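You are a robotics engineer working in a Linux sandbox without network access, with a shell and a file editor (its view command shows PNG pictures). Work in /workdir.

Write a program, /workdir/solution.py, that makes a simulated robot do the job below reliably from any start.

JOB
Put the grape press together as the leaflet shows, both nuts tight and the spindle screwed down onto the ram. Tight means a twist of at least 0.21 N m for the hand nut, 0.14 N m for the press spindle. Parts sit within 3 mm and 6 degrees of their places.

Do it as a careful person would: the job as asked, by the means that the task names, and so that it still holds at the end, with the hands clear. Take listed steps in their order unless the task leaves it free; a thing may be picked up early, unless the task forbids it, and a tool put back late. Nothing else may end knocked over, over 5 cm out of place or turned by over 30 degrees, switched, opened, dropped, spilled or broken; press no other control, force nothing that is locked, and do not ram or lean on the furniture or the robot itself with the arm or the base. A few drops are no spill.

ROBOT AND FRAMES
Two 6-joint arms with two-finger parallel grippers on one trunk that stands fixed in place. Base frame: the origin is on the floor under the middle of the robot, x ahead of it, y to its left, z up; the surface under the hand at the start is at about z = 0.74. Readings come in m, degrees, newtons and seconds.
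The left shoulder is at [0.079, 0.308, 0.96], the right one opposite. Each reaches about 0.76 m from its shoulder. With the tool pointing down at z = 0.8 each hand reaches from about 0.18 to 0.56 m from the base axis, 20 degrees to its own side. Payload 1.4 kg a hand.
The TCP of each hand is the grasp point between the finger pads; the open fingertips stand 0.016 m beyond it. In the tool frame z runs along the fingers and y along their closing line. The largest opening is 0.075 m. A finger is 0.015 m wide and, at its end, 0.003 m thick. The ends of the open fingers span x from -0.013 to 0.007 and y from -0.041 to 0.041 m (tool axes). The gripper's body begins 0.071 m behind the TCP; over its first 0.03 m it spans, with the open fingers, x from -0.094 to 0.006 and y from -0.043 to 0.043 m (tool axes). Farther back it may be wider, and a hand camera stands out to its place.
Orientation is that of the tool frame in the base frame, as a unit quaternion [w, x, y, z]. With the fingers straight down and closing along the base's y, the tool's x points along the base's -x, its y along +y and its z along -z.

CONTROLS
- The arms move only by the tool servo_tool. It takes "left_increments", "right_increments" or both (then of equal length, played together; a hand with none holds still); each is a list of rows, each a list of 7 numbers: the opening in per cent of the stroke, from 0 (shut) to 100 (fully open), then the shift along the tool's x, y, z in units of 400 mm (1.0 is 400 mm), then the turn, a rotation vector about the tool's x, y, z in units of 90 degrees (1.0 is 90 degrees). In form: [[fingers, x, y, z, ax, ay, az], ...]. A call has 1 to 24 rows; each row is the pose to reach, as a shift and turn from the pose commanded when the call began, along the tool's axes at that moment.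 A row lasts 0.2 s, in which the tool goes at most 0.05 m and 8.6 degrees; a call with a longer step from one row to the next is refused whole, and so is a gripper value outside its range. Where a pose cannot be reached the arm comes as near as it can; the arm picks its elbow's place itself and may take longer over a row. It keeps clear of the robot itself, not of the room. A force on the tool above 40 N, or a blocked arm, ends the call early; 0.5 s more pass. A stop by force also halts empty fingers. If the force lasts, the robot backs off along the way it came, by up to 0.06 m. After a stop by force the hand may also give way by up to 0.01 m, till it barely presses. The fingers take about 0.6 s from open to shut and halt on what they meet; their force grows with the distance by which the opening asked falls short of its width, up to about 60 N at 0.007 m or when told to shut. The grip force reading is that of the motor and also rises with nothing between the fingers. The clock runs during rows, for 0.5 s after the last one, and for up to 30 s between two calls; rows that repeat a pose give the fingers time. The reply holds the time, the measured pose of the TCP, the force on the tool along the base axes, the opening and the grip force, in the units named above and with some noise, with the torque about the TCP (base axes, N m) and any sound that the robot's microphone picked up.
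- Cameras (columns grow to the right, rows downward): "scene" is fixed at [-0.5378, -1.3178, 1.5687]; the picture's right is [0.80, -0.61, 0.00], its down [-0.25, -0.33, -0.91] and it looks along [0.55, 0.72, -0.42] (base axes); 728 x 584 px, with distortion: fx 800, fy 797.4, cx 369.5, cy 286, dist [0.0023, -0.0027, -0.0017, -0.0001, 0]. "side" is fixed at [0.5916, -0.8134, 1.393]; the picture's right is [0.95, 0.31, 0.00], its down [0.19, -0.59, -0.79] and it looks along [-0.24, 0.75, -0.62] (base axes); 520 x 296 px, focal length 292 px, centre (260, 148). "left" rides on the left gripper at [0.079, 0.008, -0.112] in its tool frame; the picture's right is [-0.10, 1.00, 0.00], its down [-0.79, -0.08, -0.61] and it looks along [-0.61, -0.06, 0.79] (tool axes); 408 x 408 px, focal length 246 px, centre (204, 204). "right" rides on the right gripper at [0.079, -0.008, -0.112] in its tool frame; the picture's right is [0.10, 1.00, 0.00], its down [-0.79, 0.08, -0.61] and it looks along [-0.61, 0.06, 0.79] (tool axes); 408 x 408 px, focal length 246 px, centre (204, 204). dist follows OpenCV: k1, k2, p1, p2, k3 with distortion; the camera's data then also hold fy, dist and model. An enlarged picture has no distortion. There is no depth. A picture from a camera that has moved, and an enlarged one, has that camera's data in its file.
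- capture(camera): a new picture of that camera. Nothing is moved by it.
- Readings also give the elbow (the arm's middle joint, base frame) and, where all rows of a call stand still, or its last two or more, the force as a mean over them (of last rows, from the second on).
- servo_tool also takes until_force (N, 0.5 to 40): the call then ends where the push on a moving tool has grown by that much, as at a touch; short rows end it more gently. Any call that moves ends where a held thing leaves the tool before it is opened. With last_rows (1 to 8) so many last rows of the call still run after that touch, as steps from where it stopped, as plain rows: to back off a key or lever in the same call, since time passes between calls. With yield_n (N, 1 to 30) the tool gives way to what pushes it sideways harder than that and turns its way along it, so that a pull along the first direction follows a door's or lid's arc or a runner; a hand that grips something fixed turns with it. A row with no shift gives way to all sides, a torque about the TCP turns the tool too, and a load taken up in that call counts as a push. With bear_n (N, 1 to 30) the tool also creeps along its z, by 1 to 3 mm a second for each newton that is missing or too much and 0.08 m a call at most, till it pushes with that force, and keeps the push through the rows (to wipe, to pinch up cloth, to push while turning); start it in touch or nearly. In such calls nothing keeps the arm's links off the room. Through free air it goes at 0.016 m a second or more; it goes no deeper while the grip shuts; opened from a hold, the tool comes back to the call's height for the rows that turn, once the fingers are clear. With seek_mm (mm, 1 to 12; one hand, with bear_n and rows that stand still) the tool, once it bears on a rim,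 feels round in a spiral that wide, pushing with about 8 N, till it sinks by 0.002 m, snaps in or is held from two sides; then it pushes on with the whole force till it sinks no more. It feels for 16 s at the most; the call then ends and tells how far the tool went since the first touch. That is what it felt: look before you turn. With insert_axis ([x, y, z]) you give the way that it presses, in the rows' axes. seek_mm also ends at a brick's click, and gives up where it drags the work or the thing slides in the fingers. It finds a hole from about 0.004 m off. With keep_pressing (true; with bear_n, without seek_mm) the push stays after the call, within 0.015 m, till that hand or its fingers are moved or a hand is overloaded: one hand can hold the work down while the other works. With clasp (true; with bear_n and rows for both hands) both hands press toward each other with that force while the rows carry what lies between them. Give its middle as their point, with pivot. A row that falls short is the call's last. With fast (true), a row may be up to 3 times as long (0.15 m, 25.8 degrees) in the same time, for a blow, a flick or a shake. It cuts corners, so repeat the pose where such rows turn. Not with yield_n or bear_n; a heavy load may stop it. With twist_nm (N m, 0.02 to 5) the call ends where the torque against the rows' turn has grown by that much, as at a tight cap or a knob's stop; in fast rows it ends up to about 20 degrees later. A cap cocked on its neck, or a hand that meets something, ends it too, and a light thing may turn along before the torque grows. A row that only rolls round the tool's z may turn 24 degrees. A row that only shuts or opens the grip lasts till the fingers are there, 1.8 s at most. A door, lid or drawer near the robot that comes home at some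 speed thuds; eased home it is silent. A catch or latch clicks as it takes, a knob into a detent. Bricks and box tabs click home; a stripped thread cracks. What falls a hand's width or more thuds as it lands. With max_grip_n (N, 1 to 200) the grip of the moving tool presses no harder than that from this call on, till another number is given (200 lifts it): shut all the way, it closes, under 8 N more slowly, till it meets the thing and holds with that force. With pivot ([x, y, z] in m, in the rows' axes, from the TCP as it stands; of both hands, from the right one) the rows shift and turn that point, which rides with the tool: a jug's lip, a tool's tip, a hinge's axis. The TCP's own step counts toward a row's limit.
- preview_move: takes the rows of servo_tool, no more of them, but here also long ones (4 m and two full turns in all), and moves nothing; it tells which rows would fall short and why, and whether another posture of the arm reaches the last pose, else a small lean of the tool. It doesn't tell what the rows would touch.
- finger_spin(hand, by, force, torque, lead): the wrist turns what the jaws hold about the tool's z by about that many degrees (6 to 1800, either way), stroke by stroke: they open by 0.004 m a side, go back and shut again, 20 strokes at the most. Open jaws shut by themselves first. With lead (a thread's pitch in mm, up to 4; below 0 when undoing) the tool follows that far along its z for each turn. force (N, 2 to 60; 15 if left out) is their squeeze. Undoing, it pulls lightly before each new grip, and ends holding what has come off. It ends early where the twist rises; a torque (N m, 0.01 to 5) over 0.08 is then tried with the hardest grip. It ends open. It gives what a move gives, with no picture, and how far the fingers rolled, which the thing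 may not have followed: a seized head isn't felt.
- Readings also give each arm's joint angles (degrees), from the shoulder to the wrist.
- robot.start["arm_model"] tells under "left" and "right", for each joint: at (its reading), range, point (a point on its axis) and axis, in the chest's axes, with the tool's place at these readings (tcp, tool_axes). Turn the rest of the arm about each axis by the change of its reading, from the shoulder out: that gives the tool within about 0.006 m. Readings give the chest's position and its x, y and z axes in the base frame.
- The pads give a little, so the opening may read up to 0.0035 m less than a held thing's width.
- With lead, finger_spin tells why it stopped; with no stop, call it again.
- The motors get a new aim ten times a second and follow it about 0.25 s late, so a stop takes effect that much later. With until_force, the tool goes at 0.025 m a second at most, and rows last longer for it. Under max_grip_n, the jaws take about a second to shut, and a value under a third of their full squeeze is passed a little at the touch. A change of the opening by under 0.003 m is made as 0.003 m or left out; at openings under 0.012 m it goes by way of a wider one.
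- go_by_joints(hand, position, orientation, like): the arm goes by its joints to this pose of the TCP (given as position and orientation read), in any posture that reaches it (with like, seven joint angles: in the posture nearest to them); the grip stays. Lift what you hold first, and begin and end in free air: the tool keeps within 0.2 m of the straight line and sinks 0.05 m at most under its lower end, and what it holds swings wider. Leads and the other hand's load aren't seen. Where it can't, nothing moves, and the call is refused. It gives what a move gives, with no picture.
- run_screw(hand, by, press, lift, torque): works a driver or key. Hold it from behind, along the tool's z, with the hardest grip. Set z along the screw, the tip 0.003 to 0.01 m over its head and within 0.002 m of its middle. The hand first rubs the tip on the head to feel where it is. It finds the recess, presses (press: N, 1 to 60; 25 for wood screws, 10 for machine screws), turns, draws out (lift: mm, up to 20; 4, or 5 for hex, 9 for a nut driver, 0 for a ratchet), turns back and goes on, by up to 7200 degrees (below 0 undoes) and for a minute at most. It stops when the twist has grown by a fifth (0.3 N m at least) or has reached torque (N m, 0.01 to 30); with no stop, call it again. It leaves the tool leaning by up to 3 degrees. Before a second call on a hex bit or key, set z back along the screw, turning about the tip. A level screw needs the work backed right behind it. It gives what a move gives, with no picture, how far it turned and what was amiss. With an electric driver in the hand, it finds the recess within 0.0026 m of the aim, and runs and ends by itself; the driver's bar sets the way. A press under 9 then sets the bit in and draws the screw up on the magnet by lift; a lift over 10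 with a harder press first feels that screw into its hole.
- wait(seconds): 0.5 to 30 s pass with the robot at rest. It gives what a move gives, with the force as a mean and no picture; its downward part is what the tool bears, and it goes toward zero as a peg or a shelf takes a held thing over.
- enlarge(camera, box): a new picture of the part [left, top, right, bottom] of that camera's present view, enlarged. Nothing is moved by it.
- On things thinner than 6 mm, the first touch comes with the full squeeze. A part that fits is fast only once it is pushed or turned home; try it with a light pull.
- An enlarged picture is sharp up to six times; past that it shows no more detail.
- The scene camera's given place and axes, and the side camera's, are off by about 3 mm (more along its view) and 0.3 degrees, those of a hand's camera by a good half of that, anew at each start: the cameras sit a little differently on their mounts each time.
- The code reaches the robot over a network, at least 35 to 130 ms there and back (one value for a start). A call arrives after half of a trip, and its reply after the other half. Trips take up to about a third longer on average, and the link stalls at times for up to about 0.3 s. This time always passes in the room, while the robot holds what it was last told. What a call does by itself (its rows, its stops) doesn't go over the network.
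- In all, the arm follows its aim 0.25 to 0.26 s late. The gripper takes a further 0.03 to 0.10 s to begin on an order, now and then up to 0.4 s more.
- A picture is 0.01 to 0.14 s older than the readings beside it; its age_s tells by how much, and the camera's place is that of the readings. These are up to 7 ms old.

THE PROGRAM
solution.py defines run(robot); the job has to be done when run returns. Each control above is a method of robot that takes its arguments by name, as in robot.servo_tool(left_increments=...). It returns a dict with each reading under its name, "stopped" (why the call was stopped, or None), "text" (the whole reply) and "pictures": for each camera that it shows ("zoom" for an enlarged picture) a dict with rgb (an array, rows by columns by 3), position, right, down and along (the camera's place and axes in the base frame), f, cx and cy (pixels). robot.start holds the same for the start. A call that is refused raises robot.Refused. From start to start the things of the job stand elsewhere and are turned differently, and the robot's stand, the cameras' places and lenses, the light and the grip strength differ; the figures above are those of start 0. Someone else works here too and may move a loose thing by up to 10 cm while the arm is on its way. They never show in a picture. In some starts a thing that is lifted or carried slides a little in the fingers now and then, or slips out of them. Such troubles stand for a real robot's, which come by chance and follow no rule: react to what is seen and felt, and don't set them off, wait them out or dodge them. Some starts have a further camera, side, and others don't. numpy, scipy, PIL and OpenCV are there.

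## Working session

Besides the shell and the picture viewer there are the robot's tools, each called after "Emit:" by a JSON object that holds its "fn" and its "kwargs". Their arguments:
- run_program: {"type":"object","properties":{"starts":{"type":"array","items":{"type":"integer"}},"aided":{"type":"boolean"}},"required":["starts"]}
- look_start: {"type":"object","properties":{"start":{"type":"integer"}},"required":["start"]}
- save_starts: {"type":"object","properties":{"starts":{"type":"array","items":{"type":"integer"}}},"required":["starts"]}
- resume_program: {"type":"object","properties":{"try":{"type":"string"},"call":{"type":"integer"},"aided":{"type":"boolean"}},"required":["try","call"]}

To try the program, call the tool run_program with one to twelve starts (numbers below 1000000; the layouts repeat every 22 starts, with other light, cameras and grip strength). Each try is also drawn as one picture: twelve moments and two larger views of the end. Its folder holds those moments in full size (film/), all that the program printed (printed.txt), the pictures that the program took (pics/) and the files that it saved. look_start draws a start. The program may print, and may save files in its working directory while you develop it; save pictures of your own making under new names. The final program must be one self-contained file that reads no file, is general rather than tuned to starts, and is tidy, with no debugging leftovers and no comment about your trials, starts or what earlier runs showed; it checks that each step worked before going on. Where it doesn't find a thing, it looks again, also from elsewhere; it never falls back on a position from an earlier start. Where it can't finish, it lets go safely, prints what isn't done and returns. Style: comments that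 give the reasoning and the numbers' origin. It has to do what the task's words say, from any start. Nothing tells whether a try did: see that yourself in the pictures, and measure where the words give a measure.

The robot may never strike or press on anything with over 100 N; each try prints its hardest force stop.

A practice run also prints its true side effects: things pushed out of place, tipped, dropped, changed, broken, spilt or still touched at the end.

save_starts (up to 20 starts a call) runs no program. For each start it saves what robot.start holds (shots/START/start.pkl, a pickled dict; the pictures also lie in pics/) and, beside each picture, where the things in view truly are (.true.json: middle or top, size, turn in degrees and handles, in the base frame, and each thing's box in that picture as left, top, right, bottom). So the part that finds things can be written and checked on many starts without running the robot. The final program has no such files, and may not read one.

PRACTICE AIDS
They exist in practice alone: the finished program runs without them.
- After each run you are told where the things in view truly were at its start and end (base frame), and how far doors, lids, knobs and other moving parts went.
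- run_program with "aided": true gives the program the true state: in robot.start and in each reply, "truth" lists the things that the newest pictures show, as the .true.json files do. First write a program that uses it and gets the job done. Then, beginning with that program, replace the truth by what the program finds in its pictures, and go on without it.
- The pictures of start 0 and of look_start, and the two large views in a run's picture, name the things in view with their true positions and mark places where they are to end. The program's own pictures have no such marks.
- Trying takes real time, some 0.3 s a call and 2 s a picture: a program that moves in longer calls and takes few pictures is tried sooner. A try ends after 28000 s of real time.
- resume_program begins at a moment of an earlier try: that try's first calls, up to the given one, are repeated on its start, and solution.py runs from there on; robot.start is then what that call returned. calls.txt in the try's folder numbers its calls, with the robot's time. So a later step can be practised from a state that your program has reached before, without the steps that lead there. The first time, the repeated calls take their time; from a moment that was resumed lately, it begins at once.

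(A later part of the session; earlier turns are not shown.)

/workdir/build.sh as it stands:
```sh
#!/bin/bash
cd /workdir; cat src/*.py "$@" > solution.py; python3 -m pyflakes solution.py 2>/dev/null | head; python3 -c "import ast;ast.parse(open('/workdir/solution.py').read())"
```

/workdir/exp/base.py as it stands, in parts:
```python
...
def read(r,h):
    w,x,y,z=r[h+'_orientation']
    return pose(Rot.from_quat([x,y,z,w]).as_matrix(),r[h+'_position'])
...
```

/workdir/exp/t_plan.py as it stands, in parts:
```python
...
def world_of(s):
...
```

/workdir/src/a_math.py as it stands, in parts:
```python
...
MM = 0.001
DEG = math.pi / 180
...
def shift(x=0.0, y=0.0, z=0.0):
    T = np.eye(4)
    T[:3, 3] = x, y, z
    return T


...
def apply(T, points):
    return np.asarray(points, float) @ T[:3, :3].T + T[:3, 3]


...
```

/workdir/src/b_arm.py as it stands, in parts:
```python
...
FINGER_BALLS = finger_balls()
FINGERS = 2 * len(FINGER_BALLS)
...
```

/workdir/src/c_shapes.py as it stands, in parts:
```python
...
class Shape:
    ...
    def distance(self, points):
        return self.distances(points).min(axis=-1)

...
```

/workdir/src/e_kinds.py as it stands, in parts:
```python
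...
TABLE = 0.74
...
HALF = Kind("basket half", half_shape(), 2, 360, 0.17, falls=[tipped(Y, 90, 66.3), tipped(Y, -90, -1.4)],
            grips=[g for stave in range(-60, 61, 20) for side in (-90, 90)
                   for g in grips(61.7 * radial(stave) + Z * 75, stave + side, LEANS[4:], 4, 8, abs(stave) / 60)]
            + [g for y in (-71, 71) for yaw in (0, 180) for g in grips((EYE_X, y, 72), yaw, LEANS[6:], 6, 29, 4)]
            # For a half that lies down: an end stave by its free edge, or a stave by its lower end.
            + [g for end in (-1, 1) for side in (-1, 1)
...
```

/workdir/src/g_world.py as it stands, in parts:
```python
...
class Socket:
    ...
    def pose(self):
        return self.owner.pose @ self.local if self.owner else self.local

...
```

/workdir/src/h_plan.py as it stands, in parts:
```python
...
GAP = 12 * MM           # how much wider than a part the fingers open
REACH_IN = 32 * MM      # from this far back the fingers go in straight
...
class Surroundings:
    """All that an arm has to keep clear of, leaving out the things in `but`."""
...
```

```bash
cd /workdir; cat src/g_world.py
```

```text
# ---------------------------------------------------------------------------
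# The world: finding the things and keeping track of them
# ---------------------------------------------------------------------------
ARM_REACH = 0.80        # nothing of the job lies farther from both shoulders
HALF_TURN = turn(Z * math.pi)


def along_own(pose, doubt, axes):
    """A covariance given along other axes and about their origin, told along the pose's own."""
    A = adjoint(inv(pose) @ axes)
    return A @ doubt @ A.T


class Thing(Frame):
    def __init__(self, belief, kind):
        super().__init__(belief, None, UPRIGHT, np.zeros((6, 6)))
        self.kind, self.shape = kind, kind.shape
        self.found = False      # and not lost since
        self.socket = None      # the place that it sits in, unless that is the bare table
        self.home = None        # the place that it was last taken from
        self.lost_at = None     # where it was when it got lost; until it is picked up, it may lie at any slant
        self.taken = None       # the Grip that it was meant to be taken with
        self.setbacks = []      # the hands, Grips and spots with which taking or putting it has failed

    @property
    def middle(self):
        return apply(self.pose, self.shape.middle)

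    @property
    def known(self):
        return self.found and self.root.found

    @property
    def root(self):
        """The thing at the bottom of those that it sits on."""
        return self.parent.root if isinstance(self.parent, Thing) else self

    @property
    def held(self):
        return self.known and isinstance(self.parent, Hand)

    @property
    def place(self):
        """Where it is, as a Socket with the way out of it."""
        if self.socket:
            return Socket(self.parent, self.kind, inv(self.parent.pose) @ self.kind.stance(self.pose),
                          self.socket.stops / MM, self.socket.guided)
        return Socket(None, self.kind, self.kind.stance(self.pose))

    @property
    def grip(self):
        """The Grip that it is truly held in, with a round thing's roll taken out."""
        pose = inv(self.local)
        roll = math.atan2(pose[0, 1], pose[1, 1]) * self.kind.round
        return Grip(turn(Z * roll) @ pose, self.parent.arm.opening, square=self.taken)

    def play(self, mm, degrees):
        """The covariance of sliding so far: any way in the fingers, else across the table, but for a part that fell."""
        if not self.held:
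            fallen = 0.4 * (self.lost_at is not None)
            mm, degrees = np.array([1, 1, fallen]) * mm, np.array([fallen, fallen, 1]) * degrees
        return along_own(self.pose, spread(mm, degrees), shift(*self.middle))


def over(depth):
    """The stops for a part that a rod or hole takes over `depth` mm above its seat."""
    return (0, depth + 11, 2.5), (0, depth + 3, 0.8)


class Socket:
    """A place for a kind of part: on the press, in a holder or, with no owner, on the table.

    `stops` are the points on the way in at which to look and correct: mm along its x, mm upward, and how
    near the part has to be there. A `guided` part is led by a rod or hole from the last stop on.
    """

    def __init__(self, owner, kind, local, stops=((0, 25, 6), (0, 6, 2.5)), guided=False, wobble=0):
        self.owner, self.kind, self.local, self.guided, self.wobble = owner, kind, local, guided, wobble
        self.stops = np.array(stops) * MM
        self.start = self       # where the fingers leave the part

    @property
    def pose(self):
        return self.owner.pose @ self.local if self.owner else self.local

    @property
    def way(self):
        """The stops as shifts in the base frame."""
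        return self.stops[:, :2] @ (self.pose[:3, [0, 2]].T if self.owner else np.array([X, Z]))

    def miss(self, thing):
        """The step from this place to the thing, leaving out turns that make no difference."""
        step = min((step_to(self.pose @ S, thing.pose) for S in self.kind.turns), key=lambda s: norm(s[3:]))
        step[5] *= not self.kind.round
        return step


class Camera(Frame):
    def __init__(self, belief, hand, picture):
        self.given = inv(hand.arm.read) @ camera_pose(picture)
        super().__init__(belief, hand, self.given, spread(2, 0.25))
        self.name, self.whole = hand.arm.side, View.of(picture)
        # The gripper's body, low in the middle of the picture, is a neutral grey.
        height, width = picture["rgb"].shape[:2]
        body = picture["rgb"][3 * height // 4:, 3 * width // 8:5 * width // 8].mean(axis=(0, 1))
        self.balance = body.mean() / body

    def shows(self, tools, points):
        """The share of the points that lie in the picture's upper half, clear of the gripper, for a stack of tool poses."""
        seen_at = np.linalg.inv(tools @ self.local)[..., :3, :] @ np.c_[points, np.ones(len(points))].T
        pixels = self.whole.project(seen_at.swapaxes(-1, -2))
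        return (self.whole.inside(pixels) & (pixels[..., 1] < self.whole.centre[1])).mean(axis=-1)


class World:
    def __init__(self, robot):
        self.robot, self.belief = robot, Belief()
        self.hands = [Hand(self.belief, Arm(robot, side)) for side in ("left", "right")]
        self.cameras = {hand: Camera(self.belief, hand, robot.start["pictures"][hand.arm.side]) for hand in self.hands}
        self.things = [Thing(self.belief, kind) for kind in KINDS for _ in range(kind.count)]
        self.trunk = trunk_shape(), shift(*robot.start["chest position"])
        self.leads = []         # spots that are worth a look for what is missing
        self.trodden = []       # points on which things have stood, so the table is there
        self.thorough = False   # whether things are looked for that may have fallen
        holder, stand = self.one(HOLDER), self.one(TUBE_STAND)
        self.racks = [Socket(stand, TUBE, shift(0, y * MM, PEG_FOOT * MM), over(PEG_TOP - PEG_FOOT), True)
                      for y in (-PEG_Y, PEG_Y)]
        self.racks += [Socket(holder, STAPLE, shift(x * MM, 0, (HOLDER_TOP - LEG) * MM), over(LEG), True)
                       for x in STAPLE_HOLES]
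        self.racks += [Socket(holder, SPINDLE, shift(SPINDLE_HOLE * MM, 0, 0), over(HOLDER_TOP), True)]
        self.sockets = list(self.racks)     # and the places in the press that have been worked on

    def all(self, kind):
        return [thing for thing in self.things if thing.kind is kind]

    def one(self, kind):
        return self.all(kind)[0]

    def known(self, but=()):
        return [thing for thing in self.things if thing.known and thing not in but]

    def doubt(self, frame, other):
        """How far off the one may be, sideways, as seen from the other."""
        return math.sqrt(np.linalg.eigvalsh(self.belief.doubt_between(frame, other)[:3, :3])[-1])

    def sitter(self, socket):
        return next((thing for thing in self.known() if thing.socket is socket), None)

    def grasp(self, hand, thing, grip):
        """The pads bring a part to their middle and square it up; along them it stays where it was."""
        error = min((step_to(thing.place.pose @ S @ grip.pose, hand.pose) for S in thing.kind.turns), key=norm)
        squared = error * [0, 1, 0, 1, 0, 1]
        self.trodden.append(apply(thing.pose, thing.shape.skin))
        thing.home, thing.lost_at, thing.taken = thing.socket or thing.place, None, grip
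        self.belief.attach(thing, hand)
        thing.local, thing.socket = moved(UPRIGHT, squared) @ thing.local, None
        doubt = spread(1, (2.5, 2, 2.5)) + np.outer(squared, squared) / 3
        self.belief.loosen(thing, along_own(thing.pose, doubt, hand.pose))
        hand.arm.carry(thing.kind.mass, apply(thing.local, thing.shape.middle))

    def release(self, thing, place):
        self.belief.attach(thing, place.owner)
        thing.socket = place if place.owner else None
        self.belief.loosen(thing, spread(1.5, 1.5))

    def bed(self, thing, place):
        """A part that seems to lie on its seat lies flat on it. That leaves the pictures only two axes to tell."""
        miss = place.miss(thing) * [0, 0, 1, 1, 1, 0]
        if place.owner and abs(miss[2]) < 5 * MM and norm(miss[3:]) < 5 * DEG:
            weight = np.diag([0, 0, 1, 1, 1, 0]) @ np.linalg.inv(spread(0.4, 0.5))
            self.belief.fuse(thing, place.owner, moved(thing.local, -miss), weight)

    def lose(self, thing):
        self.leads.append(thing.middle)
        self.thorough = True
        if thing.held:
            # A part that slips out tells nothing against the place that it was bound for.
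            del thing.setbacks[-1:]
        if thing.lost_at is None and thing.kind.mass:
            thing.lost_at = thing.middle
        self.belief.attach(thing, None)
        thing.found, thing.socket = False, None

    # --- pictures

    def picture(self, camera, points=None):
        """A new View: the whole picture, or enlarged to the given points in the base frame."""
        if points is None:
            picture = self.robot.capture(camera=camera.name)["pictures"][camera.name]
        else:
            whole, points = camera.whole, apply(inv(camera.pose), points)
            pixels = np.clip(whole.project(points), 0, whole.size)
            low, high = pixels.min(axis=0), pixels.max(axis=0)
            least = max(1 / 6, whole.focal / max(points[:, 2].mean(), 0.1) / FINEST)
            size = np.floor(whole.size * np.clip(((high - low) / whole.size).max(), least, 1))
            corner = np.round(np.clip((low + high - size) / 2, 0, whole.size - size))
            box = [int(v) for v in (*corner, *(corner + size))]
            picture = self.robot.enlarge(camera=camera.name, box=box)["pictures"]["zoom"]
        # The camera's place has more digits than the hand's reading.
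        arm = camera.parent.arm
        arm.read = camera_pose(picture) @ inv(camera.given)
        arm.q = arm.joints(arm.read)
        for hand in self.hands:
            hand.age()
        return View.of(picture, camera.balance)

    def robot_balls(self, camera):
        """The balls of both arms in a camera's frame, without those round the camera itself."""
        centres, radii = map(np.concatenate, zip(*(hand.arm.balls(hand.q, hand.arm.opening) for hand in self.hands)))
        centres = apply(inv(camera.pose), centres)
        ahead = centres[:, 2] > radii + 0.012
        return centres[ahead], radii[ahead] + 0.8 * MM

    def cover(self, camera, shape, pose, but):
        """A test of which points (camera's frame) on a shape are hidden by the robot or by other things."""
        middle, to_camera = apply(pose, shape.middle), inv(camera.pose)

        def in_the_way(centres, radii):
            along = np.clip(centres @ middle / (middle @ middle), 0, 1)
            return lengths(centres - along[..., None] * middle) < radii + shape.radius + 0.03

        centres, radii = self.robot_balls(camera)
        near = in_the_way(centres, radii)
        centres, radii = centres[near], radii[near]
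        solids = [(thing.shape, to_camera @ thing.pose) for thing in self.things
                  if thing is not but and (thing.known or (thing.found and thing.root is but))]
        solids = [(s, inv(T)) for s, T in solids if in_the_way(apply(T, s.middle), s.extent)]
        solids.append((self.trunk[0], inv(to_camera @ self.trunk[1])))

        def hidden(points):
            along = np.clip(points @ centres.T / (points ** 2).sum(axis=1)[:, None], 0, 1)
            covered = (lengths(centres - along[..., None] * points[:, None]) < radii).any(axis=1)
            for solid, T in solids:
                covered |= solid.hides(apply(T, points), T[:3, 3])
            return covered
        return hidden

    def behind_trunk(self, hand, tools, point):
        """Whether the robot's trunk hides a point from the hand's camera, for a pose of the tool or a stack of them."""
        eyes = (tools @ self.cameras[hand].local)[..., None, :3, 3]
        sight = point + np.linspace(0.1, 0.95, 12)[:, None] * (eyes - point)
        return self.trunk[0].distance(apply(inv(self.trunk[1]), sight)).min(axis=-1) < 5 * MM

    def in_sight(self, hand, tool, thing):
        """Whether, from this pose of the tool, the things round about leave most of a thing free to be seen."""
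        points, eye = apply(thing.pose, thing.shape.skin[:30]), (tool @ self.cameras[hand].local)[:3, 3]
        hidden = np.zeros(len(points), bool)
        for other in self.known():
            if other.root is not thing.root and norm(other.middle - eye) < norm(thing.middle - eye) + other.shape.extent:
                hidden |= other.shape.hides(apply(inv(other.pose), points), apply(inv(other.pose), eye))
        return hidden.mean() < 0.3 and not self.behind_trunk(hand, tool, thing.middle)

    def fit(self, view, camera, thing, extra=0, near=None):
        """The best Fit of a thing, searched for as widely as it is in doubt and by `extra` more, or just `near` a pose."""
        guess, shape = inv(camera.pose) @ thing.pose, thing.shape
        doubt = self.belief.doubt_between(thing, camera) + extra
        start, reach = (guess, None) if near is None else (near, 1.5 * MM)
        hidden = self.cover(camera, shape, start, thing)
        if thing.kind is DISH and view.focal / norm(start[:3, 3]) > 800:     # its holes are then 3 pixels wide
            return SieveFit(view, shape, guess, doubt, hidden, start)
        unrolled = np.diag([1, 1, 1, 1, 1, 0.01 if thing.kind.round else 1])
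        lobed = thing.kind.round and thing.kind.period and doubt[5, 5] > (5 * DEG) ** 2
        rolls = np.arange(-2, 2) * thing.kind.period / 4 * DEG if lobed else [0]
        fits = [Fit(view, shape, guess, doubt, hidden, pose @ turn(Z * roll), reach)
                for pose, roll in itertools.product(variants(view, shape, start, unrolled @ doubt @ unrolled), rolls)]
        return max(fits, key=lambda fit: fit.merit)

    def take(self, fit, frame, camera):
        """Takes a Fit into the filter, unless it is too poor for what it claims. True if it was taken."""
        # Shapes and edges are true only to tenths of a mm, and less in depth.
        middle = shift(*fit.shape.middle)
        sight = (inv(middle) @ inv(fit.pose))[:3, 3]
        floor = spread(0.15, 0.15 + 0.02 / fit.shape.radius)
        floor[:3, :3] += np.outer(sight, sight) * (0.002 + 0.12 * MM / fit.shape.radius) ** 2
        soften = np.linalg.inv(np.eye(6) + fit.weight @ along_own(UPRIGHT, floor, middle))
        weight = soften @ fit.weight
        step = step_to(inv(camera.pose) @ frame.pose, fit.pose)
        surprise = step @ np.linalg.solve(np.eye(6) + weight @ self.belief.doubt_between(frame, camera), weight) @ step
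        if surprise > 25 and isinstance(frame, Thing):
            # Five times the doubt: either the fit is wrong, or the thing has moved and the arm mustn't be blamed for it.
            if norm(sight) > 0.3 and not (fit.sure and fit.share > 0.6):
                return False
            step = adjoint(inv(middle)) @ step
            self.belief.loosen(frame, frame.play(norm(step[:3]) / MM, norm(step[3:]) / DEG))
        self.belief.fuse(frame, camera, fit.pose, weight, soften @ fit.pull)
        return True

    def track(self, view, camera, thing):
        """Measures a thing in a picture. True if it was seen, False if it is plainly gone, else None."""
        points = apply(inv(camera.pose) @ thing.pose, thing.shape.skin)
        if not (view.inside(view.project(points)) & (points[:, 2] > 0.02)).any():
            return None
        fit = self.fit(view, camera, thing, spread(0.7, 0.5))
        if thing.kind is DISH and not isinstance(fit, SieveFit):
            return None
        plain = fit.share > 0.6 or (thing.held and fit.share > 0.25)
        near = norm(points.mean(axis=0)) < 0.38
        if (plain and not fit.sure) or (near and fit.share > 0.25 and fit.support < 0.63):
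            wider = self.fit(view, camera, thing, thing.play(6, 7) + spread(0.7, 0.5))
            fit = wider if wider.merit > fit.merit + 0.1 and wider.support > 0.85 else fit
        if fit.pixels > 50 and fit.support > 0.63 and fit.colour > (0.3 if fit.support > 0.9 else 0.55):
            return self.take(fit, thing, camera) or None
        return False if plain and near and fit.merit < 0.85 and fit.support < 0.63 else None

    def see_fingers(self, view, camera):
        """Finds how the camera truly sits on its hand, from the fingers in its picture."""
        hand, shape = camera.parent, fingers_shape(camera.parent.arm.opening)
        guess = inv(camera.local)
        solids = [(thing.shape, inv(thing.pose) @ camera.pose) for thing in self.known()]
        fit = Fit(view, shape, guess, self.belief.doubt_between(hand, camera) + spread(0.3, 0.1),
                  lambda points: np.any([s.hides(apply(T, points), T[:3, 3]) for s, T in solids] + [points[:, 2] < 0], axis=0))
        if fit.support > 0.7 and fit.share > 0.7:
            self.take(fit, hand, camera)

    def look(self, hand, things=(), closely=None):
        """Measures all that the hand's camera shows, then `things` again, enlarged to the points `closely`.

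        Returns those of them that were seen. Loose things that are plainly gone are forgotten.
        """
        camera = self.cameras[hand]
        view = self.picture(camera)
        if not any(thing.held for thing in self.things):
            self.see_fingers(view, camera)
        seen = set()
        for thing in self.known():
            # The same view errs the same way again, so older pictures mustn't outweigh the newest.
            self.belief.loosen(thing, thing.play(0.2, 0.2) if thing.held else thing.play(0.1, 0.03))
            found = self.track(view, camera, thing)
            seen |= {thing} if found else set()
            if found is False and not thing.held and not thing.socket:
                self.lose(thing)
        if closely is not None:
            view = self.picture(camera, closely)
            seen |= {thing for thing in things if thing.known and self.track(view, camera, thing)}
        return seen

    # --- searching

    def clashes(self, kind, pose, camera):
        """Whether a thing at this pose would lie inside a known one, or mostly behind them."""
        points, eye = apply(pose, kind.shape.spots[:80]), camera.pose[:3, 3]
        inside, behind = np.zeros((2, len(points)), bool)
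        for other in self.known():
            T = inv(other.pose)
            if norm(other.middle - pose[:3, 3]) < other.shape.extent + 2 * kind.shape.radius + 0.2:
                inside |= other.shape.distance(apply(T, points)) < 1.5 * MM
                behind |= other.shape.hides(apply(T, points), apply(T, eye))
        return inside.mean() > 0.15 or behind.mean() > 0.6

    def likely(self, view, camera, kind, cells, pitch):
        """Those of the cells (base frame) that the picture shows with some of the kind's colour.

        With each comes a reduced picture in which the kind is small, and the reach in it of half a pitch.
        """
        middles, radius = apply(inv(camera.pose), cells), kind.shape.radius
        scales = view.focal / np.maximum(middles[:, 2], 1e-3)
        shown = view.inside(view.project(middles), -scales[:, None] * pitch / 2)
        shown &= (middles[:, 2] > 0.12) & (lengths(middles) < 0.8)
        for cell, middle, scale in zip(cells[shown], middles[shown], scales[shown]):
            level = view.reduced(radius * scale / 26)
            scale *= level.focal / view.focal
            reach = min(math.ceil(0.62 * pitch * scale), WIDEST_SCAN)
            near = int(reach + 0.7 * radius * scale)
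            x, y = np.maximum(np.round(level.project(middle)).astype(int) - near, 0)
            around = level.layers[:, y:y + 2 * near, x:x + 2 * near]
            cue = around[SLANTS + kind.stuff] * (around[:SLANTS].max(axis=0) > 0.3 if kind.stuff >= PALE else 1)
            if cue.sum() > 0.08 * (radius * scale) ** 2:
                yield cell, level, reach

    def propose(self, view, camera, kind, shape):
        """Poses on the table at which the picture suggests a thing of this kind and shape, the likeliest first."""
        to_camera, eye = inv(camera.pose), camera.pose[:3, 3]
        pitch = max(0.04, 0.6 * shape.radius)
        poses = kind.lying(12 if shape.radius > 0.04 else 20, kind.rests + kind.falls * self.thorough)
        height = apply(poses[0], shape.middle)[2]
        cells = np.array([(x, y, height) for x in np.arange(-0.4, 0.95, pitch) for y in np.arange(-1.1, 1.1, pitch)])
        away = np.min([lengths((cells - hand.arm.base)[:, :2]) for hand in self.hands], axis=0)
        found = [(*match(level, shape, to_camera @ shift(*cell * (X + Y)) @ pose, reach), pose) for cell, level, reach in
                 self.likely(view, camera, kind, cells[away < ARM_REACH + shape.extent / 2], pitch) for pose in poses]
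        proposals = []
        for score, guess, pose in sorted(found, key=lambda entry: -entry[0])[:80]:
            middle, ray = apply(pose, shape.middle), apply(camera.pose @ guess, shape.middle) - eye
            pose = shift(*(eye + ray * (middle - eye)[2] / ray[2] - middle)) @ pose
            again = any(norm(gap(pose, other) * [1, 1, 1, 0.1, 0.1, 0.1]) < 0.012 for other in proposals)
            if score > 0.4 and len(proposals) < 8 and not again and not self.clashes(kind, pose, camera):
                proposals.append(pose)
        return proposals

    def headroom(self, points):
        """How far points are from the table and from the things on it."""
        return np.min([points[..., 2] - TABLE] + [thing.shape.distance(apply(inv(thing.pose), points))
                                                  for thing in self.known() if not thing.held], axis=0)

    def perch(self, shape, pose, eye):
        """The pose, slid along the line of sight to where the shape comes to rest on something; None if that is far."""
        sight = apply(pose, shape.middle) - eye
        slides = np.linspace(-0.2, 0.2, 33)[:, None] * sight
        # Its slant is known only roughly, so a few points may dip in.
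        free = (self.headroom(apply(pose, shape.skin[:70]) + slides[:, None]) < 0).mean(axis=1) < 0.04
        stops = np.flatnonzero(free[:-1] & ~free[1:])
        return shift(*slides[stops[np.abs(stops - 16).argmin()]]) @ pose if len(stops) else None

    def propped(self, shape, pose):
        """Whether a shape would stay as it lies: its middle has to be amid the points at which it touches."""
        points = apply(pose, shape.skin)
        touching = points[self.headroom(points) < 9 * MM, :2].astype(np.float32)
        return len(touching) > 2 and cv2.pointPolygonTest(cv2.convexHull(touching), apply(pose, shape.middle)[:2].tolist(), True) > -12 * MM

    def propose_fallen(self, view, camera, thing):
        """Poses, at any slant, in which a lost part may lie on or against other things."""
        shape, to_camera, eye = thing.shape, inv(camera.pose), camera.pose[:3, 3]
        pitch = max(0.04, 0.6 * shape.radius)
        steps = np.arange(-0.2, 0.21, pitch)
        cells = np.array([(x, y, TABLE + z) for x in thing.lost_at[0] + steps for y in thing.lost_at[1] + steps
                          for z in (0.025, 0.065, 0.105, 0.145)])
        near = np.any([other.shape.distance(apply(inv(other.pose), cells)) < shape.radius for other in self.known()], axis=0)
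        found = [(*match(level, shape, to_camera @ shift(*cell) @ pose, reach), level) for cell, level, reach in
                 self.likely(view, camera, thing.kind, cells[near], pitch) for pose in thing.kind.tumbles]
        tried, proposals = [], []
        for _, guess, level in sorted(found, key=lambda entry: -entry[0])[:400]:
            if len(tried) < 60 and all(norm(gap(guess, other) * [1, 1, 0.2, 0.1, 0.1, 0.1]) > 0.012 for other in tried):
                tried.append(guess)
                score, guess = climb(level, shape, guess)
                pose = self.perch(shape, camera.pose @ guess, eye)
                if pose is not None and not self.clashes(thing.kind, pose, camera) and self.propped(shape, pose):
                    proposals.append((match(level, shape, to_camera @ pose, 2)[0], pose))
        return [pose for _, pose in sorted(proposals, key=lambda entry: -entry[0])[:10]]

    def suppose(self, thing, pose, socket=None, mm=8, degrees=4):
        """Starts the thing's estimate afresh, in a socket or on the table, free to have slid and turned so far."""
        owner = socket and socket.owner
        thing.socket = socket
        self.belief.restart(thing, owner, inv(owner.pose) @ pose if owner else pose, spread(0.3, 0.3))
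        rolling = spread(0, Z * 20 * thing.kind.round)
        self.belief.loosen(thing, rolling + (spread(1, 1) if socket else thing.play(mm, degrees)))

    def search(self, hand):
        """Looks in the hand's picture for the things that are missing."""
        camera = self.cameras[hand]
        view = self.picture(camera)
        for centre, radius in zip(*self.robot_balls(camera)):
            cv2.circle(view.blind, np.round(view.project(centre)).astype(int).tolist(),
                       int(view.focal * radius / centre[2]) + 2, 1.0, -1)
        for kind in KINDS:
            missing = [thing for thing in self.all(kind) if not thing.found]
            # A tube on its peg looks like one on the table farther off, so its stand has to be known first.
            if not missing or (kind is TUBE and not self.one(TUBE_STAND).known):
                continue
            options = [(s.pose, s) for s in self.sockets if s.kind is kind and s.owner.known and not self.sitter(s)]
            for shape in [kind.shape] + [LADEN_STAND] * (kind is TUBE_STAND):
                options += [(pose, None) for pose in self.propose(view, camera, kind, shape)]
            if missing[0].lost_at is not None:
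                options += [(pose, None) for pose in self.propose_fallen(view, camera, missing[0])]
            hints, glimpses = [], []
            for pose, socket in options:
                self.suppose(missing[0], pose, socket)
                fit = self.fit(view, camera, missing[0])
                # A corner of one white block looks like a corner of the other.
                whole = fit.share > (0.85 if kind in (HOLDER, TUBE_STAND) else 0.5)
                if whole and fit.support > 0.65 and fit.colour > 0.6:
                    hints.append((fit, pose, socket))
                elif fit.share > 0.35 and fit.sure:
                    glimpses.append((fit.merit, apply(pose, kind.shape.middle)))
            hints.sort(key=lambda hint: -hint[0].merit)
            while hints and missing:
                first = hints[0][0].pose
                rivals = [hint for hint in hints if norm(np.cross(unit(apply(first, kind.shape.middle)),
                                                                  apply(hint[0].pose, kind.shape.middle))) < 0.03]
                hints = [hint for hint in hints if not any(hint is rival for rival in rivals)]
                if self.clashes(kind, camera.pose @ first, camera):
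                    continue
                if self.confirm(missing[0], camera, rivals):
                    missing.pop(0)
            if missing and glimpses:
                self.leads.append(max(glimpses, key=lambda glimpse: glimpse[0])[1])

    def confirm(self, thing, camera, rivals):
        """Accepts the best of rival readings of one spot, if an enlarged picture bears it out."""
        corners = apply(camera.pose @ rivals[0][0].pose, thing.shape.skin)
        view = self.picture(camera, np.vstack([corners + 0.006, corners - 0.006]))
        closer = []
        for fit, pose, socket in rivals[:5]:
            self.suppose(thing, pose, socket)
            closer.append((self.fit(view, camera, thing, near=fit.pose), pose, socket))
        fit, pose, socket = max(closer, key=lambda hint: hint[0].merit + 0.1 * bool(hint[2]))
        if thing.kind in (PAN, HOLDER):
            # Only a spout or some holes tell these from their half turn.
            self.suppose(thing, pose @ HALF_TURN)
            turned = self.fit(view, camera, thing, near=fit.pose @ HALF_TURN)
            if abs(turned.support - fit.support) < 0.03:
                return False
            fit, pose = (turned, pose @ HALF_TURN) if turned.support > fit.support else (fit, pose)
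        thing.found = fit.support > 0.72 and fit.colour > 0.8
        if thing.found:
            self.suppose(thing, pose, socket, 50, 20)
            self.take(fit, thing, camera)
        elif rivals[0][0].sure and fit.support > 0.62 and fit.colour > 0.9:
            self.leads.append(apply(pose, thing.shape.middle))
        return thing.found
```

```bash
cd /workdir; grep -n "def half_shape" -A32 src/c_shapes.py; cat exp/t_plan.py; cat exp/dbg.py
```

```text
215:def half_shape():
216-    """The origin is the basket's axis; nine staves bulge toward +x, with two hoops and two eyes."""
217-    s = Shape(4)
218-    for middle in range(-80, 81, 20):
219-        for radius, face in ((65.2, OUT), (57.3, IN)):
220-            s.arc(0 * Z, radius, face, DOWN, middle - 8.6, middle + 8.6)
221-            s.arc(Z * 85, radius, face, UP, middle - 8.6, middle + 8.6)
222-    for sign in (-1, 1):
223-        out = radial(sign * 88.8)
224-        end = sign * np.cross(Z, out)
225-        s.line(out * 57.3, out * 57.3 + Z * 85, -out, end)
226-        s.line(out * 65.2, out * 65.2 + Z * 85, out, end)
227-        s.line(out * 57.3 + Z * 85, out * 65.2 + Z * 85, Z, end)
228-    s.ring(WARM, 0, 0, 57.3, 65.2, 0, 85, from_x=1.7)
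229-    for bottom, top in ((15.8, 28.8), (63.9, 76.9)):
230-        s.arc(Z * bottom, 66.3, OUT, DOWN, -88, 88)
231-        s.arc(Z * top, 66.3, OUT, UP, -88, 88)
232-        s.ring(STEEL, 0, 0, 65, 66.3, bottom, top, from_x=1.7)
233-    for y in (-EYE_Y, EYE_Y):
234-        s.cylinder(STEEL, EYE_X, y, 8.6, 62, EYE_TOP)
235-        s.hole(EYE_X, y, EYE_TOP, 5.7)
236-    return s.done()
237-
238-
239-def staple_shape():
240-    s = Shape(1.5)
241-    s.box(WARM, (-15.9, -5.9, LEG), (15.9, 5.9, 37.9), bevel=2.2)
242-    for x in (-EYE_X, EYE_X):
243-        s.cylinder(STEEL, x, 0, 2.65, 3, LEG, ends=())
244-        s.ring(STEEL, x, 0, 0, 1.5, 0, 3)
245-    return s.done()
246-
247-
exec(open('/workdir/exp/t_det.py').read().split('class Fake')[0])
def truth(s):
    T={}
    for k in (s,s+22):
        for f in glob.glob(f'/workdir/shots/{k}/pics/*.true.json'):
            for x in json.load(open(f))['things']:
                if not any(t['name']==x['name'] and norm(np.subtract(t['centre'],x['centre']))<.02 for t in T.values()): T[len(T)]=x
    return list(T.values())
def pose_of(t):
    kind=NAMES[t['name']]; c=np.array(CEN[kind])*MM if kind in CEN else kind.shape.middle
    rest=min(kind.rests,key=lambda r:abs(math.acos(np.clip(r[2,2],-1,1))/DEG-t['tilt']))
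    P=turn(Z*t['yaw']*DEG)@rest
    d=np.array(t['centre'])-apply(P,c); d[2]=TABLE
    return shift(*d)@P
class R: pass
def world_of(s):
    r=R(); r.start=pickle.load(open(f'/workdir/shots/{s}/start.pkl','rb')); w=World(r)
    park=np.array([50,-14.46,107.1,77.36,0,0])*DEG
    for h in w.hands: h.arm.q=park*[h.arm.sign,1,1,1,1,1]
    T=sorted(truth(s),key=lambda t:KINDS.index(NAMES[t['name']]))
    for t in T:
        kind=NAMES[t['name']]; th=next(x for x in w.all(kind) if not x.known); P=pose_of(t); so=None
        if 45<t['tilt']<120:
            V=[(View.of(p),camera_pose(p)) for k in (s,s+22) for c,p in pickle.load(open(f'/workdir/shots/{k}/start.pkl','rb'))['pictures'].items() if c in('side','scene')]
            def sc(Q): return sum((lambda e,c:(e+c).max())(*scan(v,kind.shape,inv(C)@Q,3)) for v,C in V)
            P=max((pose_of(dict(t,yaw=y)) for y in range(0,360,6)),key=sc)
        if kind is TUBE:
            P[2,3]=TABLE+.016
            if w.one(TUBE_STAND).known: so=min(w.racks[:2],key=lambda r:norm(r.pose[:3,3]-P[:3,3]))
        w.suppose(th,P,so); th.found=True
    if not w.one(LEAFLET).known:
        p=w.one(PAN).pose[:3,3]; H=w.one(HOLDER)
    return w
if __name__=='__main__':
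  for s in map(int,sys.argv[1:]):
    w=world_of(s); pl=Planner(w); out=[]; t0=time.time(); pan=w.one(PAN)
    for step in leaflet_steps(w):
        for goal in sorted(step, key=lambda goal: -apply(goal.pose, goal.kind.shape.middle)[0]):
            thread=goal; goal=getattr(goal,"start",goal)
            def cost(t):
                try: return pl.route(t,goal)[3]
                except Trouble: return 1e9
            c=[t for t in w.all(goal.kind) if t.root is not pan]
            th=min(c,key=lambda t:cost(t) if t.known else 2e9) if len(c)>1 else c[0]; o=''
            if not th.known: out.append('?'); continue
            try:
                for leg in range(4):
                    hand,g,place,c=pl.route(th,goal); lean=math.atan2(-(inv(placed(0,0,0,0))@g.pose)[:3,0]@Z,-g.pose[2,2])/DEG
                    o+='%s%d%s%s'%(hand.arm.side[0],round(lean),'m'*(g.square is not g),'/%.1f'%c if not leg else '')+(' ' if place is goal else 'r>' if place.owner else '>' if place.pose[2,2]>.99 else '_>')
                    w.suppose(th,place.pose,place if place.owner else None)
                    if place is goal: break
                if thread is not goal:
                    h,g,a=pl.strokes(th,thread); o+='[%s%d,%d] '%(h.arm.side[0],round(math.atan2(-g.pose[2,0],-g.pose[2,2])/DEG),(a[0]-a[-1])/DEG+.5)
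            except Trouble as e: o+='FAIL '; w.suppose(th,goal.pose,goal)
            out.append(goal.kind.name.split()[-1][:3].upper()+':'+o)
    print(s,'%.0fs'%(time.time()-t0),''.join(out),flush=True)


# ======== development hooks
import pickle,time,traceback,sys
np.set_printoptions(precision=1,suppress=True,linewidth=200)
_L=open('say.txt','w'); G={'pic':0,'call':0,'t':0,'truth':[]}
def say(*a): print('[%d]'%G['call'],*a,file=_L,flush=True)
def v6(s): return '(%s|%s)'%(' '.join('%.1f'%(x/MM) for x in s[:3]),' '.join('%.1f'%(x/DEG) for x in s[3:]))
NAMES={'press pan':PAN,'strainer dish':DISH,'basket half':HALF,'brass staple':STAPLE,'spacer tube':TUBE,'press ram':RAM,'crossbar':BAR,'hand nut':NUT,'press spindle':SPINDLE,'spacer holder':TUBE_STAND,'press parts holder':HOLDER,'press leaflet':LEAFLET}
CEN={PAN:(0,-14,85),HALF:(32,0,42.5),LEAFLET:(0,159,-19.5)}
def centre(kind,pose): return apply(pose,np.array(CEN[kind])*MM if kind in CEN else kind.shape.middle)
class Spy:
    def __init__(s,r): s.r=r; s.start=r.start; s.log=[]; s.Refused=r.Refused
    def __getattr__(s,n):
        def f(**k):
            G['call']+=1
            try: r=getattr(s.r,n)(**k)
            except s.Refused as e: say('REFUSED',n,e); raise
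            G['last']=r; G['t']=r.get('time_s',G['t'])
            if r.get('pictures') and 'truth' in r: t=r['truth']; G['truth']=t['things'] if isinstance(t,dict) else t
            if r.get('pictures'):
                p=next(iter(r['pictures'].values())); G['npic']=G.get('npic',-1)+1; G.setdefault('pics',[]).append((G['npic'],{a:b for a,b in p.items() if a!='rgb'},k.get('box'),G['call']))
            if r.get('stopped'): say('STOP',r['stopped'])
            snd=[l for l in r.get('text','').splitlines() if 'sound' in l.lower() or 'heard' in l.lower()]
            if snd: say('SOUND',snd)
            s.log.append((n,k,{a:b for a,b in r.items() if a not in('pictures','truth')})); return r
        return f
def wrapm(cls,name,before=None,after=None):
    f=getattr(cls,name)
    def g(s,*a,**k):
        if before: before(s,*a,**k)
        r=f(s,*a,**k)
        if after: after(s,r,*a,**k)
        return r
    setattr(cls,name,g)
def tr(thing):
    c=[t for t in G['truth'] if NAMES.get(t['name']) is thing.kind]
    return min(c,key=lambda t:norm(centre(thing.kind,thing.pose)-t['centre'])) if c else None
def flush_pic():
    if G.get('im') is not None and G.get('drawn'): cv2.imwrite('ov%04d.jpg'%G['imcall'],G['im'],[cv2.IMWRITE_JPEG_QUALITY,85])
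    G['im']=None
def _pic(s,view,camera,points=None):
    flush_pic(); G['im']=cv2.resize(view.rgb.astype('u1')[...,::-1],None,fx=1.5,fy=1.5,interpolation=cv2.INTER_CUBIC); G['imcall']=G['call']; G['drawn']=0; G['zoom']=points is not None
wrapm(World,'picture',after=_pic)
def status(fit,im,k=1.5):
    v=fit.view; k=len(im)/v.size[1]; o=fit.shape.outline(inv(fit.pose)[:3,3]); p,l=o[:2]; ok=v.inside(v.project(apply(fit.pose,p)))
    if fit.hidden: ok&=~fit.hidden(l)
    if ok.sum()<2: return
    px,nr,_=trace(v,fit.pose,o.only(ok)); off,cl=v.edges_near(px,nr,2)
    for u,o,c in zip((px+.5)*k-.5,off,cl): cv2.circle(im,tuple((u*16).round().astype(int)),16,(0,255,0) if c>.25 and abs(o)<1.3 else (255,128,0) if c>.25 else (0,0,255),-1,cv2.LINE_AA,4)
def _fit(s,fit,view,camera,thing,*a,**k): G['fit']=fit; G.setdefault('fits',[]).append(fit)
wrapm(World,'fit',after=_fit)
_track=World.track
def track(s,view,camera,thing):
    G['fit']=None; G['fits']=[]; b=inv(camera.pose)@thing.pose; r=_track(s,view,camera,thing); f=G['fit']
    if f is not None and f.pixels>0:
        status(f,G['im']); G['drawn']=1
        if thing in G.get('watch',()) or r is False:
            G.setdefault('notes',[]).append('%s%s %s %.2f/%.2f/%.2f d%.1f'%('z:' if G['zoom'] else '',thing.kind.name.split()[-1][:4],{True:'ok',False:'GONE',None:'no'}[r],f.share,f.support,f.colour,norm(apply(inv(camera.pose)@thing.pose,thing.shape.middle)-apply(b,thing.shape.middle))/MM))
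    return r
World.track=track
_study=Worker.glance
def study(s,thing,place=None,*a,**k):
    G['watch']=[thing]+([place.owner] if place and place.owner else []); G['notes']=[]
    try: return _study(s,thing,place,*a,**k)
    finally:
        o=''; t=tr(thing)
        if place:
            o='miss'+v6(place.miss(thing)); tp=place.owner and tr(place.owner)
            if t and tp:
                R=turn(-Z*tp['yaw']*DEG)[:3,:3]; e=place.owner.pose[:3,:3].T@(centre(thing.kind,thing.pose)-centre(place.owner.kind,place.owner.pose))-R@np.subtract(t['centre'],tp['centre']); o+=' err%s t%s'%(e/MM,t['tilt'])
        elif t: o='tilt%s'%t['tilt']
        say('  study',', '.join(G['notes']),o); G['watch']=[]; flush_pic()
Worker.glance=study
def lean(T): return math.acos(-T[2,2])/DEG
wrapm(Worker,'pick',lambda s,t,g:say('PICK',s.arm.side,t.kind.name,'at',t.middle/MM,'cost %.1f'%g.cost,'t=%.0f'%G['t']),lambda s,r,t,g:say(' held',v6(step_to(g.square.pose,t.grip.pose)),'open %.1f'%(s.arm.opening/MM),'tilt %.0f'%lean(s.hand.pose)))
wrapm(Worker,'put',lambda s,t,p:say('PUT',s.arm.side,t.kind.name,p.owner and p.owner.kind.name,p.pose[:3,3]/MM,'t=%.0f'%G['t']))
wrapm(Worker,'settle',lambda s,*a:G.update(c0=G['call'],e0=gap(s.hand.pose,a[0])),lambda s,r,T,*a:say('   settle',v6(G['e0']),G['call']-G['c0'],v6(gap(s.hand.pose,T))))
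wrapm(Worker,'creep',lambda s,*a:G.update(c0=G['call']),lambda s,r,T,w:say('   creep',w/MM,G['call']-G['c0'],'lag %.1f'%(r/MM),v6(gap(T,s.hand.pose))))
wrapm(Worker,'screw',lambda s,t,th,g,a:say('SCREW',s.arm.side,t.kind.name,'lean %.0f'%lean(g.pose),a[[0,-1]]/DEG,'t=%.0f'%G['t']))
wrapm(Worker,'lower',None,lambda s,r,T,*a:say('   lower',r,v6(gap(T,s.hand.pose))))
wrapm(Worker,'travel',lambda s,q:G.update(c0=G['call']),lambda s,r,q:say('   travel',G['call']-G['c0'],v6(gap(s.arm.tool(q),s.hand.pose))))
def _conf(s,r,thing,camera,rivals):
    t=tr(thing); f=max(G['fits'],key=lambda f:f.merit); g=rivals[0][0]; P=camera.pose@f.pose; e=t and (centre(thing.kind,P)-t['centre'])/MM
    if G.get('im') is not None: status(f,G['im']); G['drawn']=1
    say('  confirm',thing.kind.name,r,'%.2f/%.2f/%.2f'%(g.share,g.support,g.colour),'z %.2f/%.2f'%(f.support,f.colour),np.round(centre(thing.kind,P)/MM),'tilt %.0f'%(math.acos(min(1,P[2,2]))/DEG),e,'WRONG' if t and thing.kind is not LEAFLET and r!=(norm(e)<25) else '')
wrapm(World,'confirm',lambda *a:G.update(fits=[]),_conf)
wrapm(Job,'survey',None,lambda s,r,*a:say('SURVEY missing',[t.kind.name for t in s.world.things if not t.known]))
_ti=Trouble.__init__
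def _tinit(s,*a):
    _ti(s,*a)
    if 'no hand gets' not in a[0]: say('TROUBLE',*a); print('T%d'%G['call'],*a)
Trouble.__init__=_tinit
import io,base64,zlib
def _consts():
    c={'SIEVE':SIEVE}
    for i,k in enumerate(KINDS):
        c['k%d'%i]=k; c['s%d'%i]=k.shape
        for j,g in enumerate(k.grips): c['g%d_%d'%(i,j)]=g
    return c
def snapshot(job,name):
    ids={id(v):k for k,v in _consts().items()}; ids[id(job.world.robot)]='robot'
    for k,v in list(globals().items()):
        if isinstance(v,type) and v.__module__==Job.__module__: ids[id(v)]='C:'+k
    class P(pickle.Pickler):
        def persistent_id(s,o): return ids.get(id(o))
    for c in job.world.cameras.values(): c.whole.rgb=c.whole.tones=c.whole.blind=None
    P(open(name,'wb')).dump(job)
def restore(data,robot):
    c=dict(_consts(),robot=robot)
    class U(pickle.Unpickler):
        def persistent_load(s,k): return globals()[k[2:]] if k.startswith('C:') else c[k]
    return U(io.BytesIO(data)).load()
def _snap(s,goal):
    G['job']=s
    if G.get('skip'): return
    say('GOAL',goal.kind.name); snapshot(s,'job%04d.pkl'%G['call'])
wrapm(Job,'complete',_snap)
wrapm(Worker,'tug',lambda s,p,g,w:say('TUG',s.arm.side,p.pose[:3,3]/MM,yaw_of(p.pose)/DEG,w),lambda s,r,p,g,w:say(' TUGGED',p.pose[:3,3]/MM,yaw_of(p.pose)/DEG))
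wrapm(World,'lose',lambda s,t:say('LOSE',t.kind.name,t.middle/MM))
EV=[]
def _code(place):
    job=G['job']
    if place is None: return None
    if place.owner is None: return ('table',KINDS.index(place.kind),place.local)
    for i,r in enumerate(job.world.racks):
        if r is place: return ('rack',i)
    for i,st in enumerate(job.steps):
        for j,g in enumerate(st):
            if g is place: return ('goal',i,j)
            if getattr(g,'start',None) is place: return ('start',i,j)
def _th(t): return (KINDS.index(t.kind),t.middle,t.held)
def event(cls,name,enc):
    f=getattr(cls,name)
    def g(s,*a,**k):
        if G.get('inev'): return f(s,*a,**k)
        w=G['job'].world; G['inev']=1; G['pics']=[]; e=dict(name=name,call=G['call'],arms=[(h.arm.q.copy(),h.arm.read.copy(),h.arm.opening) for h in w.hands],**enc(s,*a,**k))
        try: return f(s,*a,**k)
        finally: G['inev']=0; e['pics']=G['pics']; e['truth']=G['truth']; EV.append(e)
    setattr(cls,name,g)
event(World,'look',lambda s,h,*a:dict(side=h.arm.side))
event(World,'search',lambda s,h,*a:dict(side=h.arm.side))
event(Worker,'study',lambda s,t,p=None:dict(side=s.arm.side,thing=_th(t),place=_code(p)))
event(Worker,'glance',lambda s,t,p=None,m=0:dict(side=s.arm.side,thing=_th(t),place=_code(p)))
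event(World,'bed',lambda s,t,p:dict(thing=_th(t),place=_code(p)))
event(World,'grasp',lambda s,h,t,g:dict(side=h.arm.side,thing=_th(t),grip=g.pose))
event(World,'release',lambda s,t,p:dict(thing=_th(t),place=_code(p)))
wrapm(Job,'__init__',None,lambda s,r,robot:G.update(job=s))
RESUME=None
def _resumed(robot):
    G['call']=RESUME[0]; job=restore(zlib.decompress(base64.b64decode(RESUME[1])),robot); G['job']=job
    if len(RESUME)>2: return RESUME[2](job)
    print(job.assemble()); job.persist(job.clear_hands,tries=3)
_run0=run
def _run(robot): return _resumed(robot) if RESUME else _run0(robot)
def run(robot):
    robot=Spy(robot); t0=time.time(); c0=time.process_time()
    try: _run(robot)
    except BaseException: say(traceback.format_exc()); print(traceback.format_exc()[-120:])
    finally:
        flush_pic(); pickle.dump(robot.log,open('log.pkl','wb')); pickle.dump((robot.start,EV),open('events.pkl','wb')); print('calls',G['call'],'real %.0f cpu %.0f sim %.0f'%(time.time()-t0,time.process_time()-c0,G['t']))

_follow=Arm.follow
def _fol(s,path,*a,**k):
    r=_follow(s,path,*a,**k)
    if G.get('clutched'): say('   twist',G['clutched'],r,(s.torque*100).round(),v6(gap(s.tool(path[-1]),s.read)))
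    return r
Arm.follow=_fol
wrapm(Arm,'fingers',lambda s,w,**k:G.update(clutched=0))
wrapm(Worker,'clutch',None,lambda s,r,t,f:G.update(clutched=round(f)))
_pf0=World.propose_fallen
def _pf1(s,view,camera,thing):
    t0=time.time(); r=_pf0(s,view,camera,thing); t=[t for t in G['truth'] if NAMES.get(t['name']) is thing.kind]
    say('  fallen',thing.kind.name,'%.0fs'%(time.time()-t0),*[(*np.round(centre(thing.kind,p)/MM).astype(int).tolist(),round(math.acos(min(1,p[2,2]))/DEG)) for p in r[:3]],'true',*[(*np.round(np.array(x['centre'])/MM).astype(int).tolist(),x['tilt']) for x in t]); return r
World.propose_fallen=_pf1
```

```bash
cd /workdir; export OMP_NUM_THREADS=1 OPENBLAS_NUM_THREADS=1; ./build.sh exp/dbg.py; cat > exp/t_geo.py <<'E'
exec(open('/workdir/exp/t_plan.py').read().split("if __name__")[0])
w=world_of(0); hand=w.hands[0]; arm=hand.arm
def geo(kind,rest,g):
    T=shift(0,0,TABLE)@rest@g.pose; op=g.width+GAP
    f=FINGER_BALLS+[0,op/2,0,0]; B=np.vstack([f,f*[1,-1,1,1],arm.body,[(-44*MM,0,-166*MM,40*MM)]]); r=B[:,3]*np.where(np.arange(len(B))<FINGERS,1,1.2)
    C=np.array([apply(T@shift(0,0,-b),B[:,:3]) for b in (0,.4*REACH_IN,REACH_IN)])
    it=Surroundings.distance(C,r,[(kind.shape,shift(0,0,TABLE)@rest)]).min()
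    tb=(C[0,:,2]-r-6*MM*(np.arange(len(r))>=FINGERS)).min()-TABLE
    return abs(T[2,1]),it/MM,tb/MM,math.atan2(-T[2,0],-T[2,2])/DEG
if __name__=='__main__':
  for k,g in enumerate(HALF.grips):
    if g.pose[1,3]<0.03: continue
    r=[geo(HALF,rest,g) for rest in HALF.rests+HALF.falls]
    if min(x[0] for x in r[1:])<.6 and max(r[1][2],r[2][2])>-5: print(k,np.round(g.pose[:3,3]/MM),*['a%.1f i%4.1f t%4.0f l%4.0f %s|'%(*x,'OK' if x[0]<.6 and min(x[1:3])>1.5 else '  ') for x in r])
E
python3 exp/t_geo.py
```

```text
114 [28. 55. 78.] a0.0 i 1.9 t  63 l  50 OK| a0.5 i 1.9 t  -2 l -40   | a0.5 i 1.9 t-120 l 140   |
115 [28. 55. 77.] a0.0 i-0.5 t  40 l  60   | a0.5 i-0.5 t  14 l -30   | a0.5 i-0.5 t-133 l 150   |
116 [28. 55. 76.] a0.0 i-1.8 t  14 l  70   | a0.5 i-1.8 t  19 l -20   | a0.5 i-1.8 t-150 l 160   |
124 [34. 52. 77.] a0.0 i-0.9 t  40 l  60   | a0.5 i-0.9 t-127 l 150   | a0.5 i-0.9 t   8 l -30   |
125 [34. 52. 76.] a0.0 i-3.9 t  14 l  70   | a0.5 i-3.9 t-144 l 160   | a0.5 i-3.9 t  13 l -20   |
142 [ 7. 71. 77.] a0.0 i 3.5 t  61 l  30 OK| a0.0 i 3.5 t   2 l -60 OK| a0.0 i 3.5 t-152 l 120   |
143 [ 6. 71. 77.] a0.0 i 3.3 t  61 l  40 OK| a0.0 i 3.3 t  19 l -50 OK| a0.0 i 3.3 t-162 l 130   |
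144 [ 5. 71. 76.] a0.0 i 3.1 t  62 l  50 OK| a0.0 i 3.1 t  37 l -40 OK| a0.0 i 3.1 t-167 l 140   |
145 [ 5. 71. 75.] a0.0 i 3.0 t  38 l  60 OK| a0.0 i 3.0 t  45 l -30 OK| a0.0 i 3.0 t-172 l 150   |
146 [ 4. 71. 74.] a0.0 i 3.1 t  12 l  70 OK| a0.0 i 3.1 t  45 l -20 OK| a0.0 i 3.1 t-192 l 160   |
152 [15. 71. 75.] a0.0 i-5.5 t  38 l  60   | a0.0 i-5.5 t-125 l 150   | a0.0 i-5.5 t  -2 l -30   |
153 [16. 71. 74.] a0.0 i-7.7 t  12 l  70   | a0.0 i-7.7 t-144 l 160   | a0.0 i-7.7 t  -2 l -20   |
168 [ 4. 62. 44.] a0.0 i 1.1 t  12 l -45   | a0.2 i 1.1 t  45 l  45   | a0.2 i 1.1 t-197 l-135   |
169 [ 3. 62. 42.] a0.0 i 4.0 t -15 l -60   | a0.2 i 4.0 t  45 l  30 OK| a0.2 i 4.0 t-216 l-150   |
170 [ 2. 62. 40.] a0.0 i 4.0 t -44 l -75   | a0.2 i 4.0 t  46 l  15 OK| a0.2 i 4.0 t-222 l-165   |
171 [ 2. 62. 38.] a0.0 i 4.3 t -68 l -90   | a0.2 i 4.3 t  47 l   0 OK| a0.2 i 4.3 t-217 l-180   |
172 [ 2. 62. 36.] a0.0 i 3.9 t-104 l-105   | a0.2 i 3.9 t  46 l -15 OK| a0.2 i 3.9 t-200 l 165   |
173 [ 3. 62. 33.] a0.0 i 3.5 t-142 l-120   | a0.2 i 3.5 t  45 l -30 OK| a0.2 i 3.5 t-172 l 150   |
174 [ 4. 62. 32.] a0.0 i 3.6 t-171 l-135   | a0.2 i 3.6 t  26 l -45 OK| a0.2 i 3.6 t-165 l 135   |
175 [ 4. 62. 44.] a0.0 i-10.1 t  29 l  45   | a0.2 i-10.1 t  26 l -45   | a0.2 i-10.1 t-163 l 135   |
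176 [ 3. 62. 42.] a0.0 i-7.1 t   6 l  60   | a0.2 i-7.1 t  45 l -30   | a0.2 i-7.1 t-172 l 150   |
177 [ 2. 62. 40.] a0.0 i-0.3 t -34 l  75   | a0.2 i-0.3 t  46 l -15   | a0.2 i-0.3 t-200 l 165   |
178 [ 2. 62. 38.] a0.0 i 4.3 t -71 l  90   | a0.2 i 4.3 t  47 l   0 OK| a0.2 i 4.3 t-217 l 180   |
179 [ 2. 62. 36.] a0.0 i 4.0 t-102 l 105   | a0.2 i 4.0 t  46 l  15 OK| a0.2 i 4.0 t-222 l-165   |
180 [ 3. 62. 33.] a0.0 i 4.0 t-124 l 120   | a0.2 i 4.0 t  45 l  30 OK| a0.2 i 4.0 t-216 l-150   |
181 [ 4. 62. 32.] a0.0 i 3.6 t-138 l 135   | a0.2 i 3.6 t  45 l  45 OK| a0.2 i 3.6 t-197 l-135   |
196 [34. 52.  9.] a0.0 i-3.9 t-143 l-110   | a0.5 i-3.9 t-144 l 160   | a0.5 i-3.9 t  13 l -20   |
197 [28. 55.  9.] a0.0 i-2.1 t-136 l 110   | a0.5 i-2.1 t  18 l  20   | a0.5 i-2.1 t-176 l-160   |
198 [28. 55.  7.] a0.0 i-2.3 t-159 l 130   | a0.5 i-2.3 t  19 l  40   | a0.5 i-2.3 t-162 l-140   |
199 [29. 54.  7.] a0.0 i-0.8 t-169 l 150   | a0.5 i-0.8 t  -2 l  60   | a0.5 i-0.8 t-131 l-120   |
201 [28. 55.  7.] a0.0 i 1.9 t-187 l-130   | a0.5 i 1.9 t  -2 l -40   | a0.5 i 1.9 t-128 l 140   |
202 [28. 55.  9.] a0.0 i-1.8 t-143 l-110   | a0.5 i-1.8 t  19 l -20   | a0.5 i-1.8 t-150 l 160   |
203 [34. 52.  9.] a0.0 i-11.2 t-136 l 110   | a0.5 i-11.2 t-170 l-160   | a0.5 i-11.2 t  12 l  20   |
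204 [34. 52.  7.] a0.0 i-9.0 t-159 l 130   | a0.5 i-9.0 t-156 l-140   | a0.5 i-9.0 t  13 l  40   |
```

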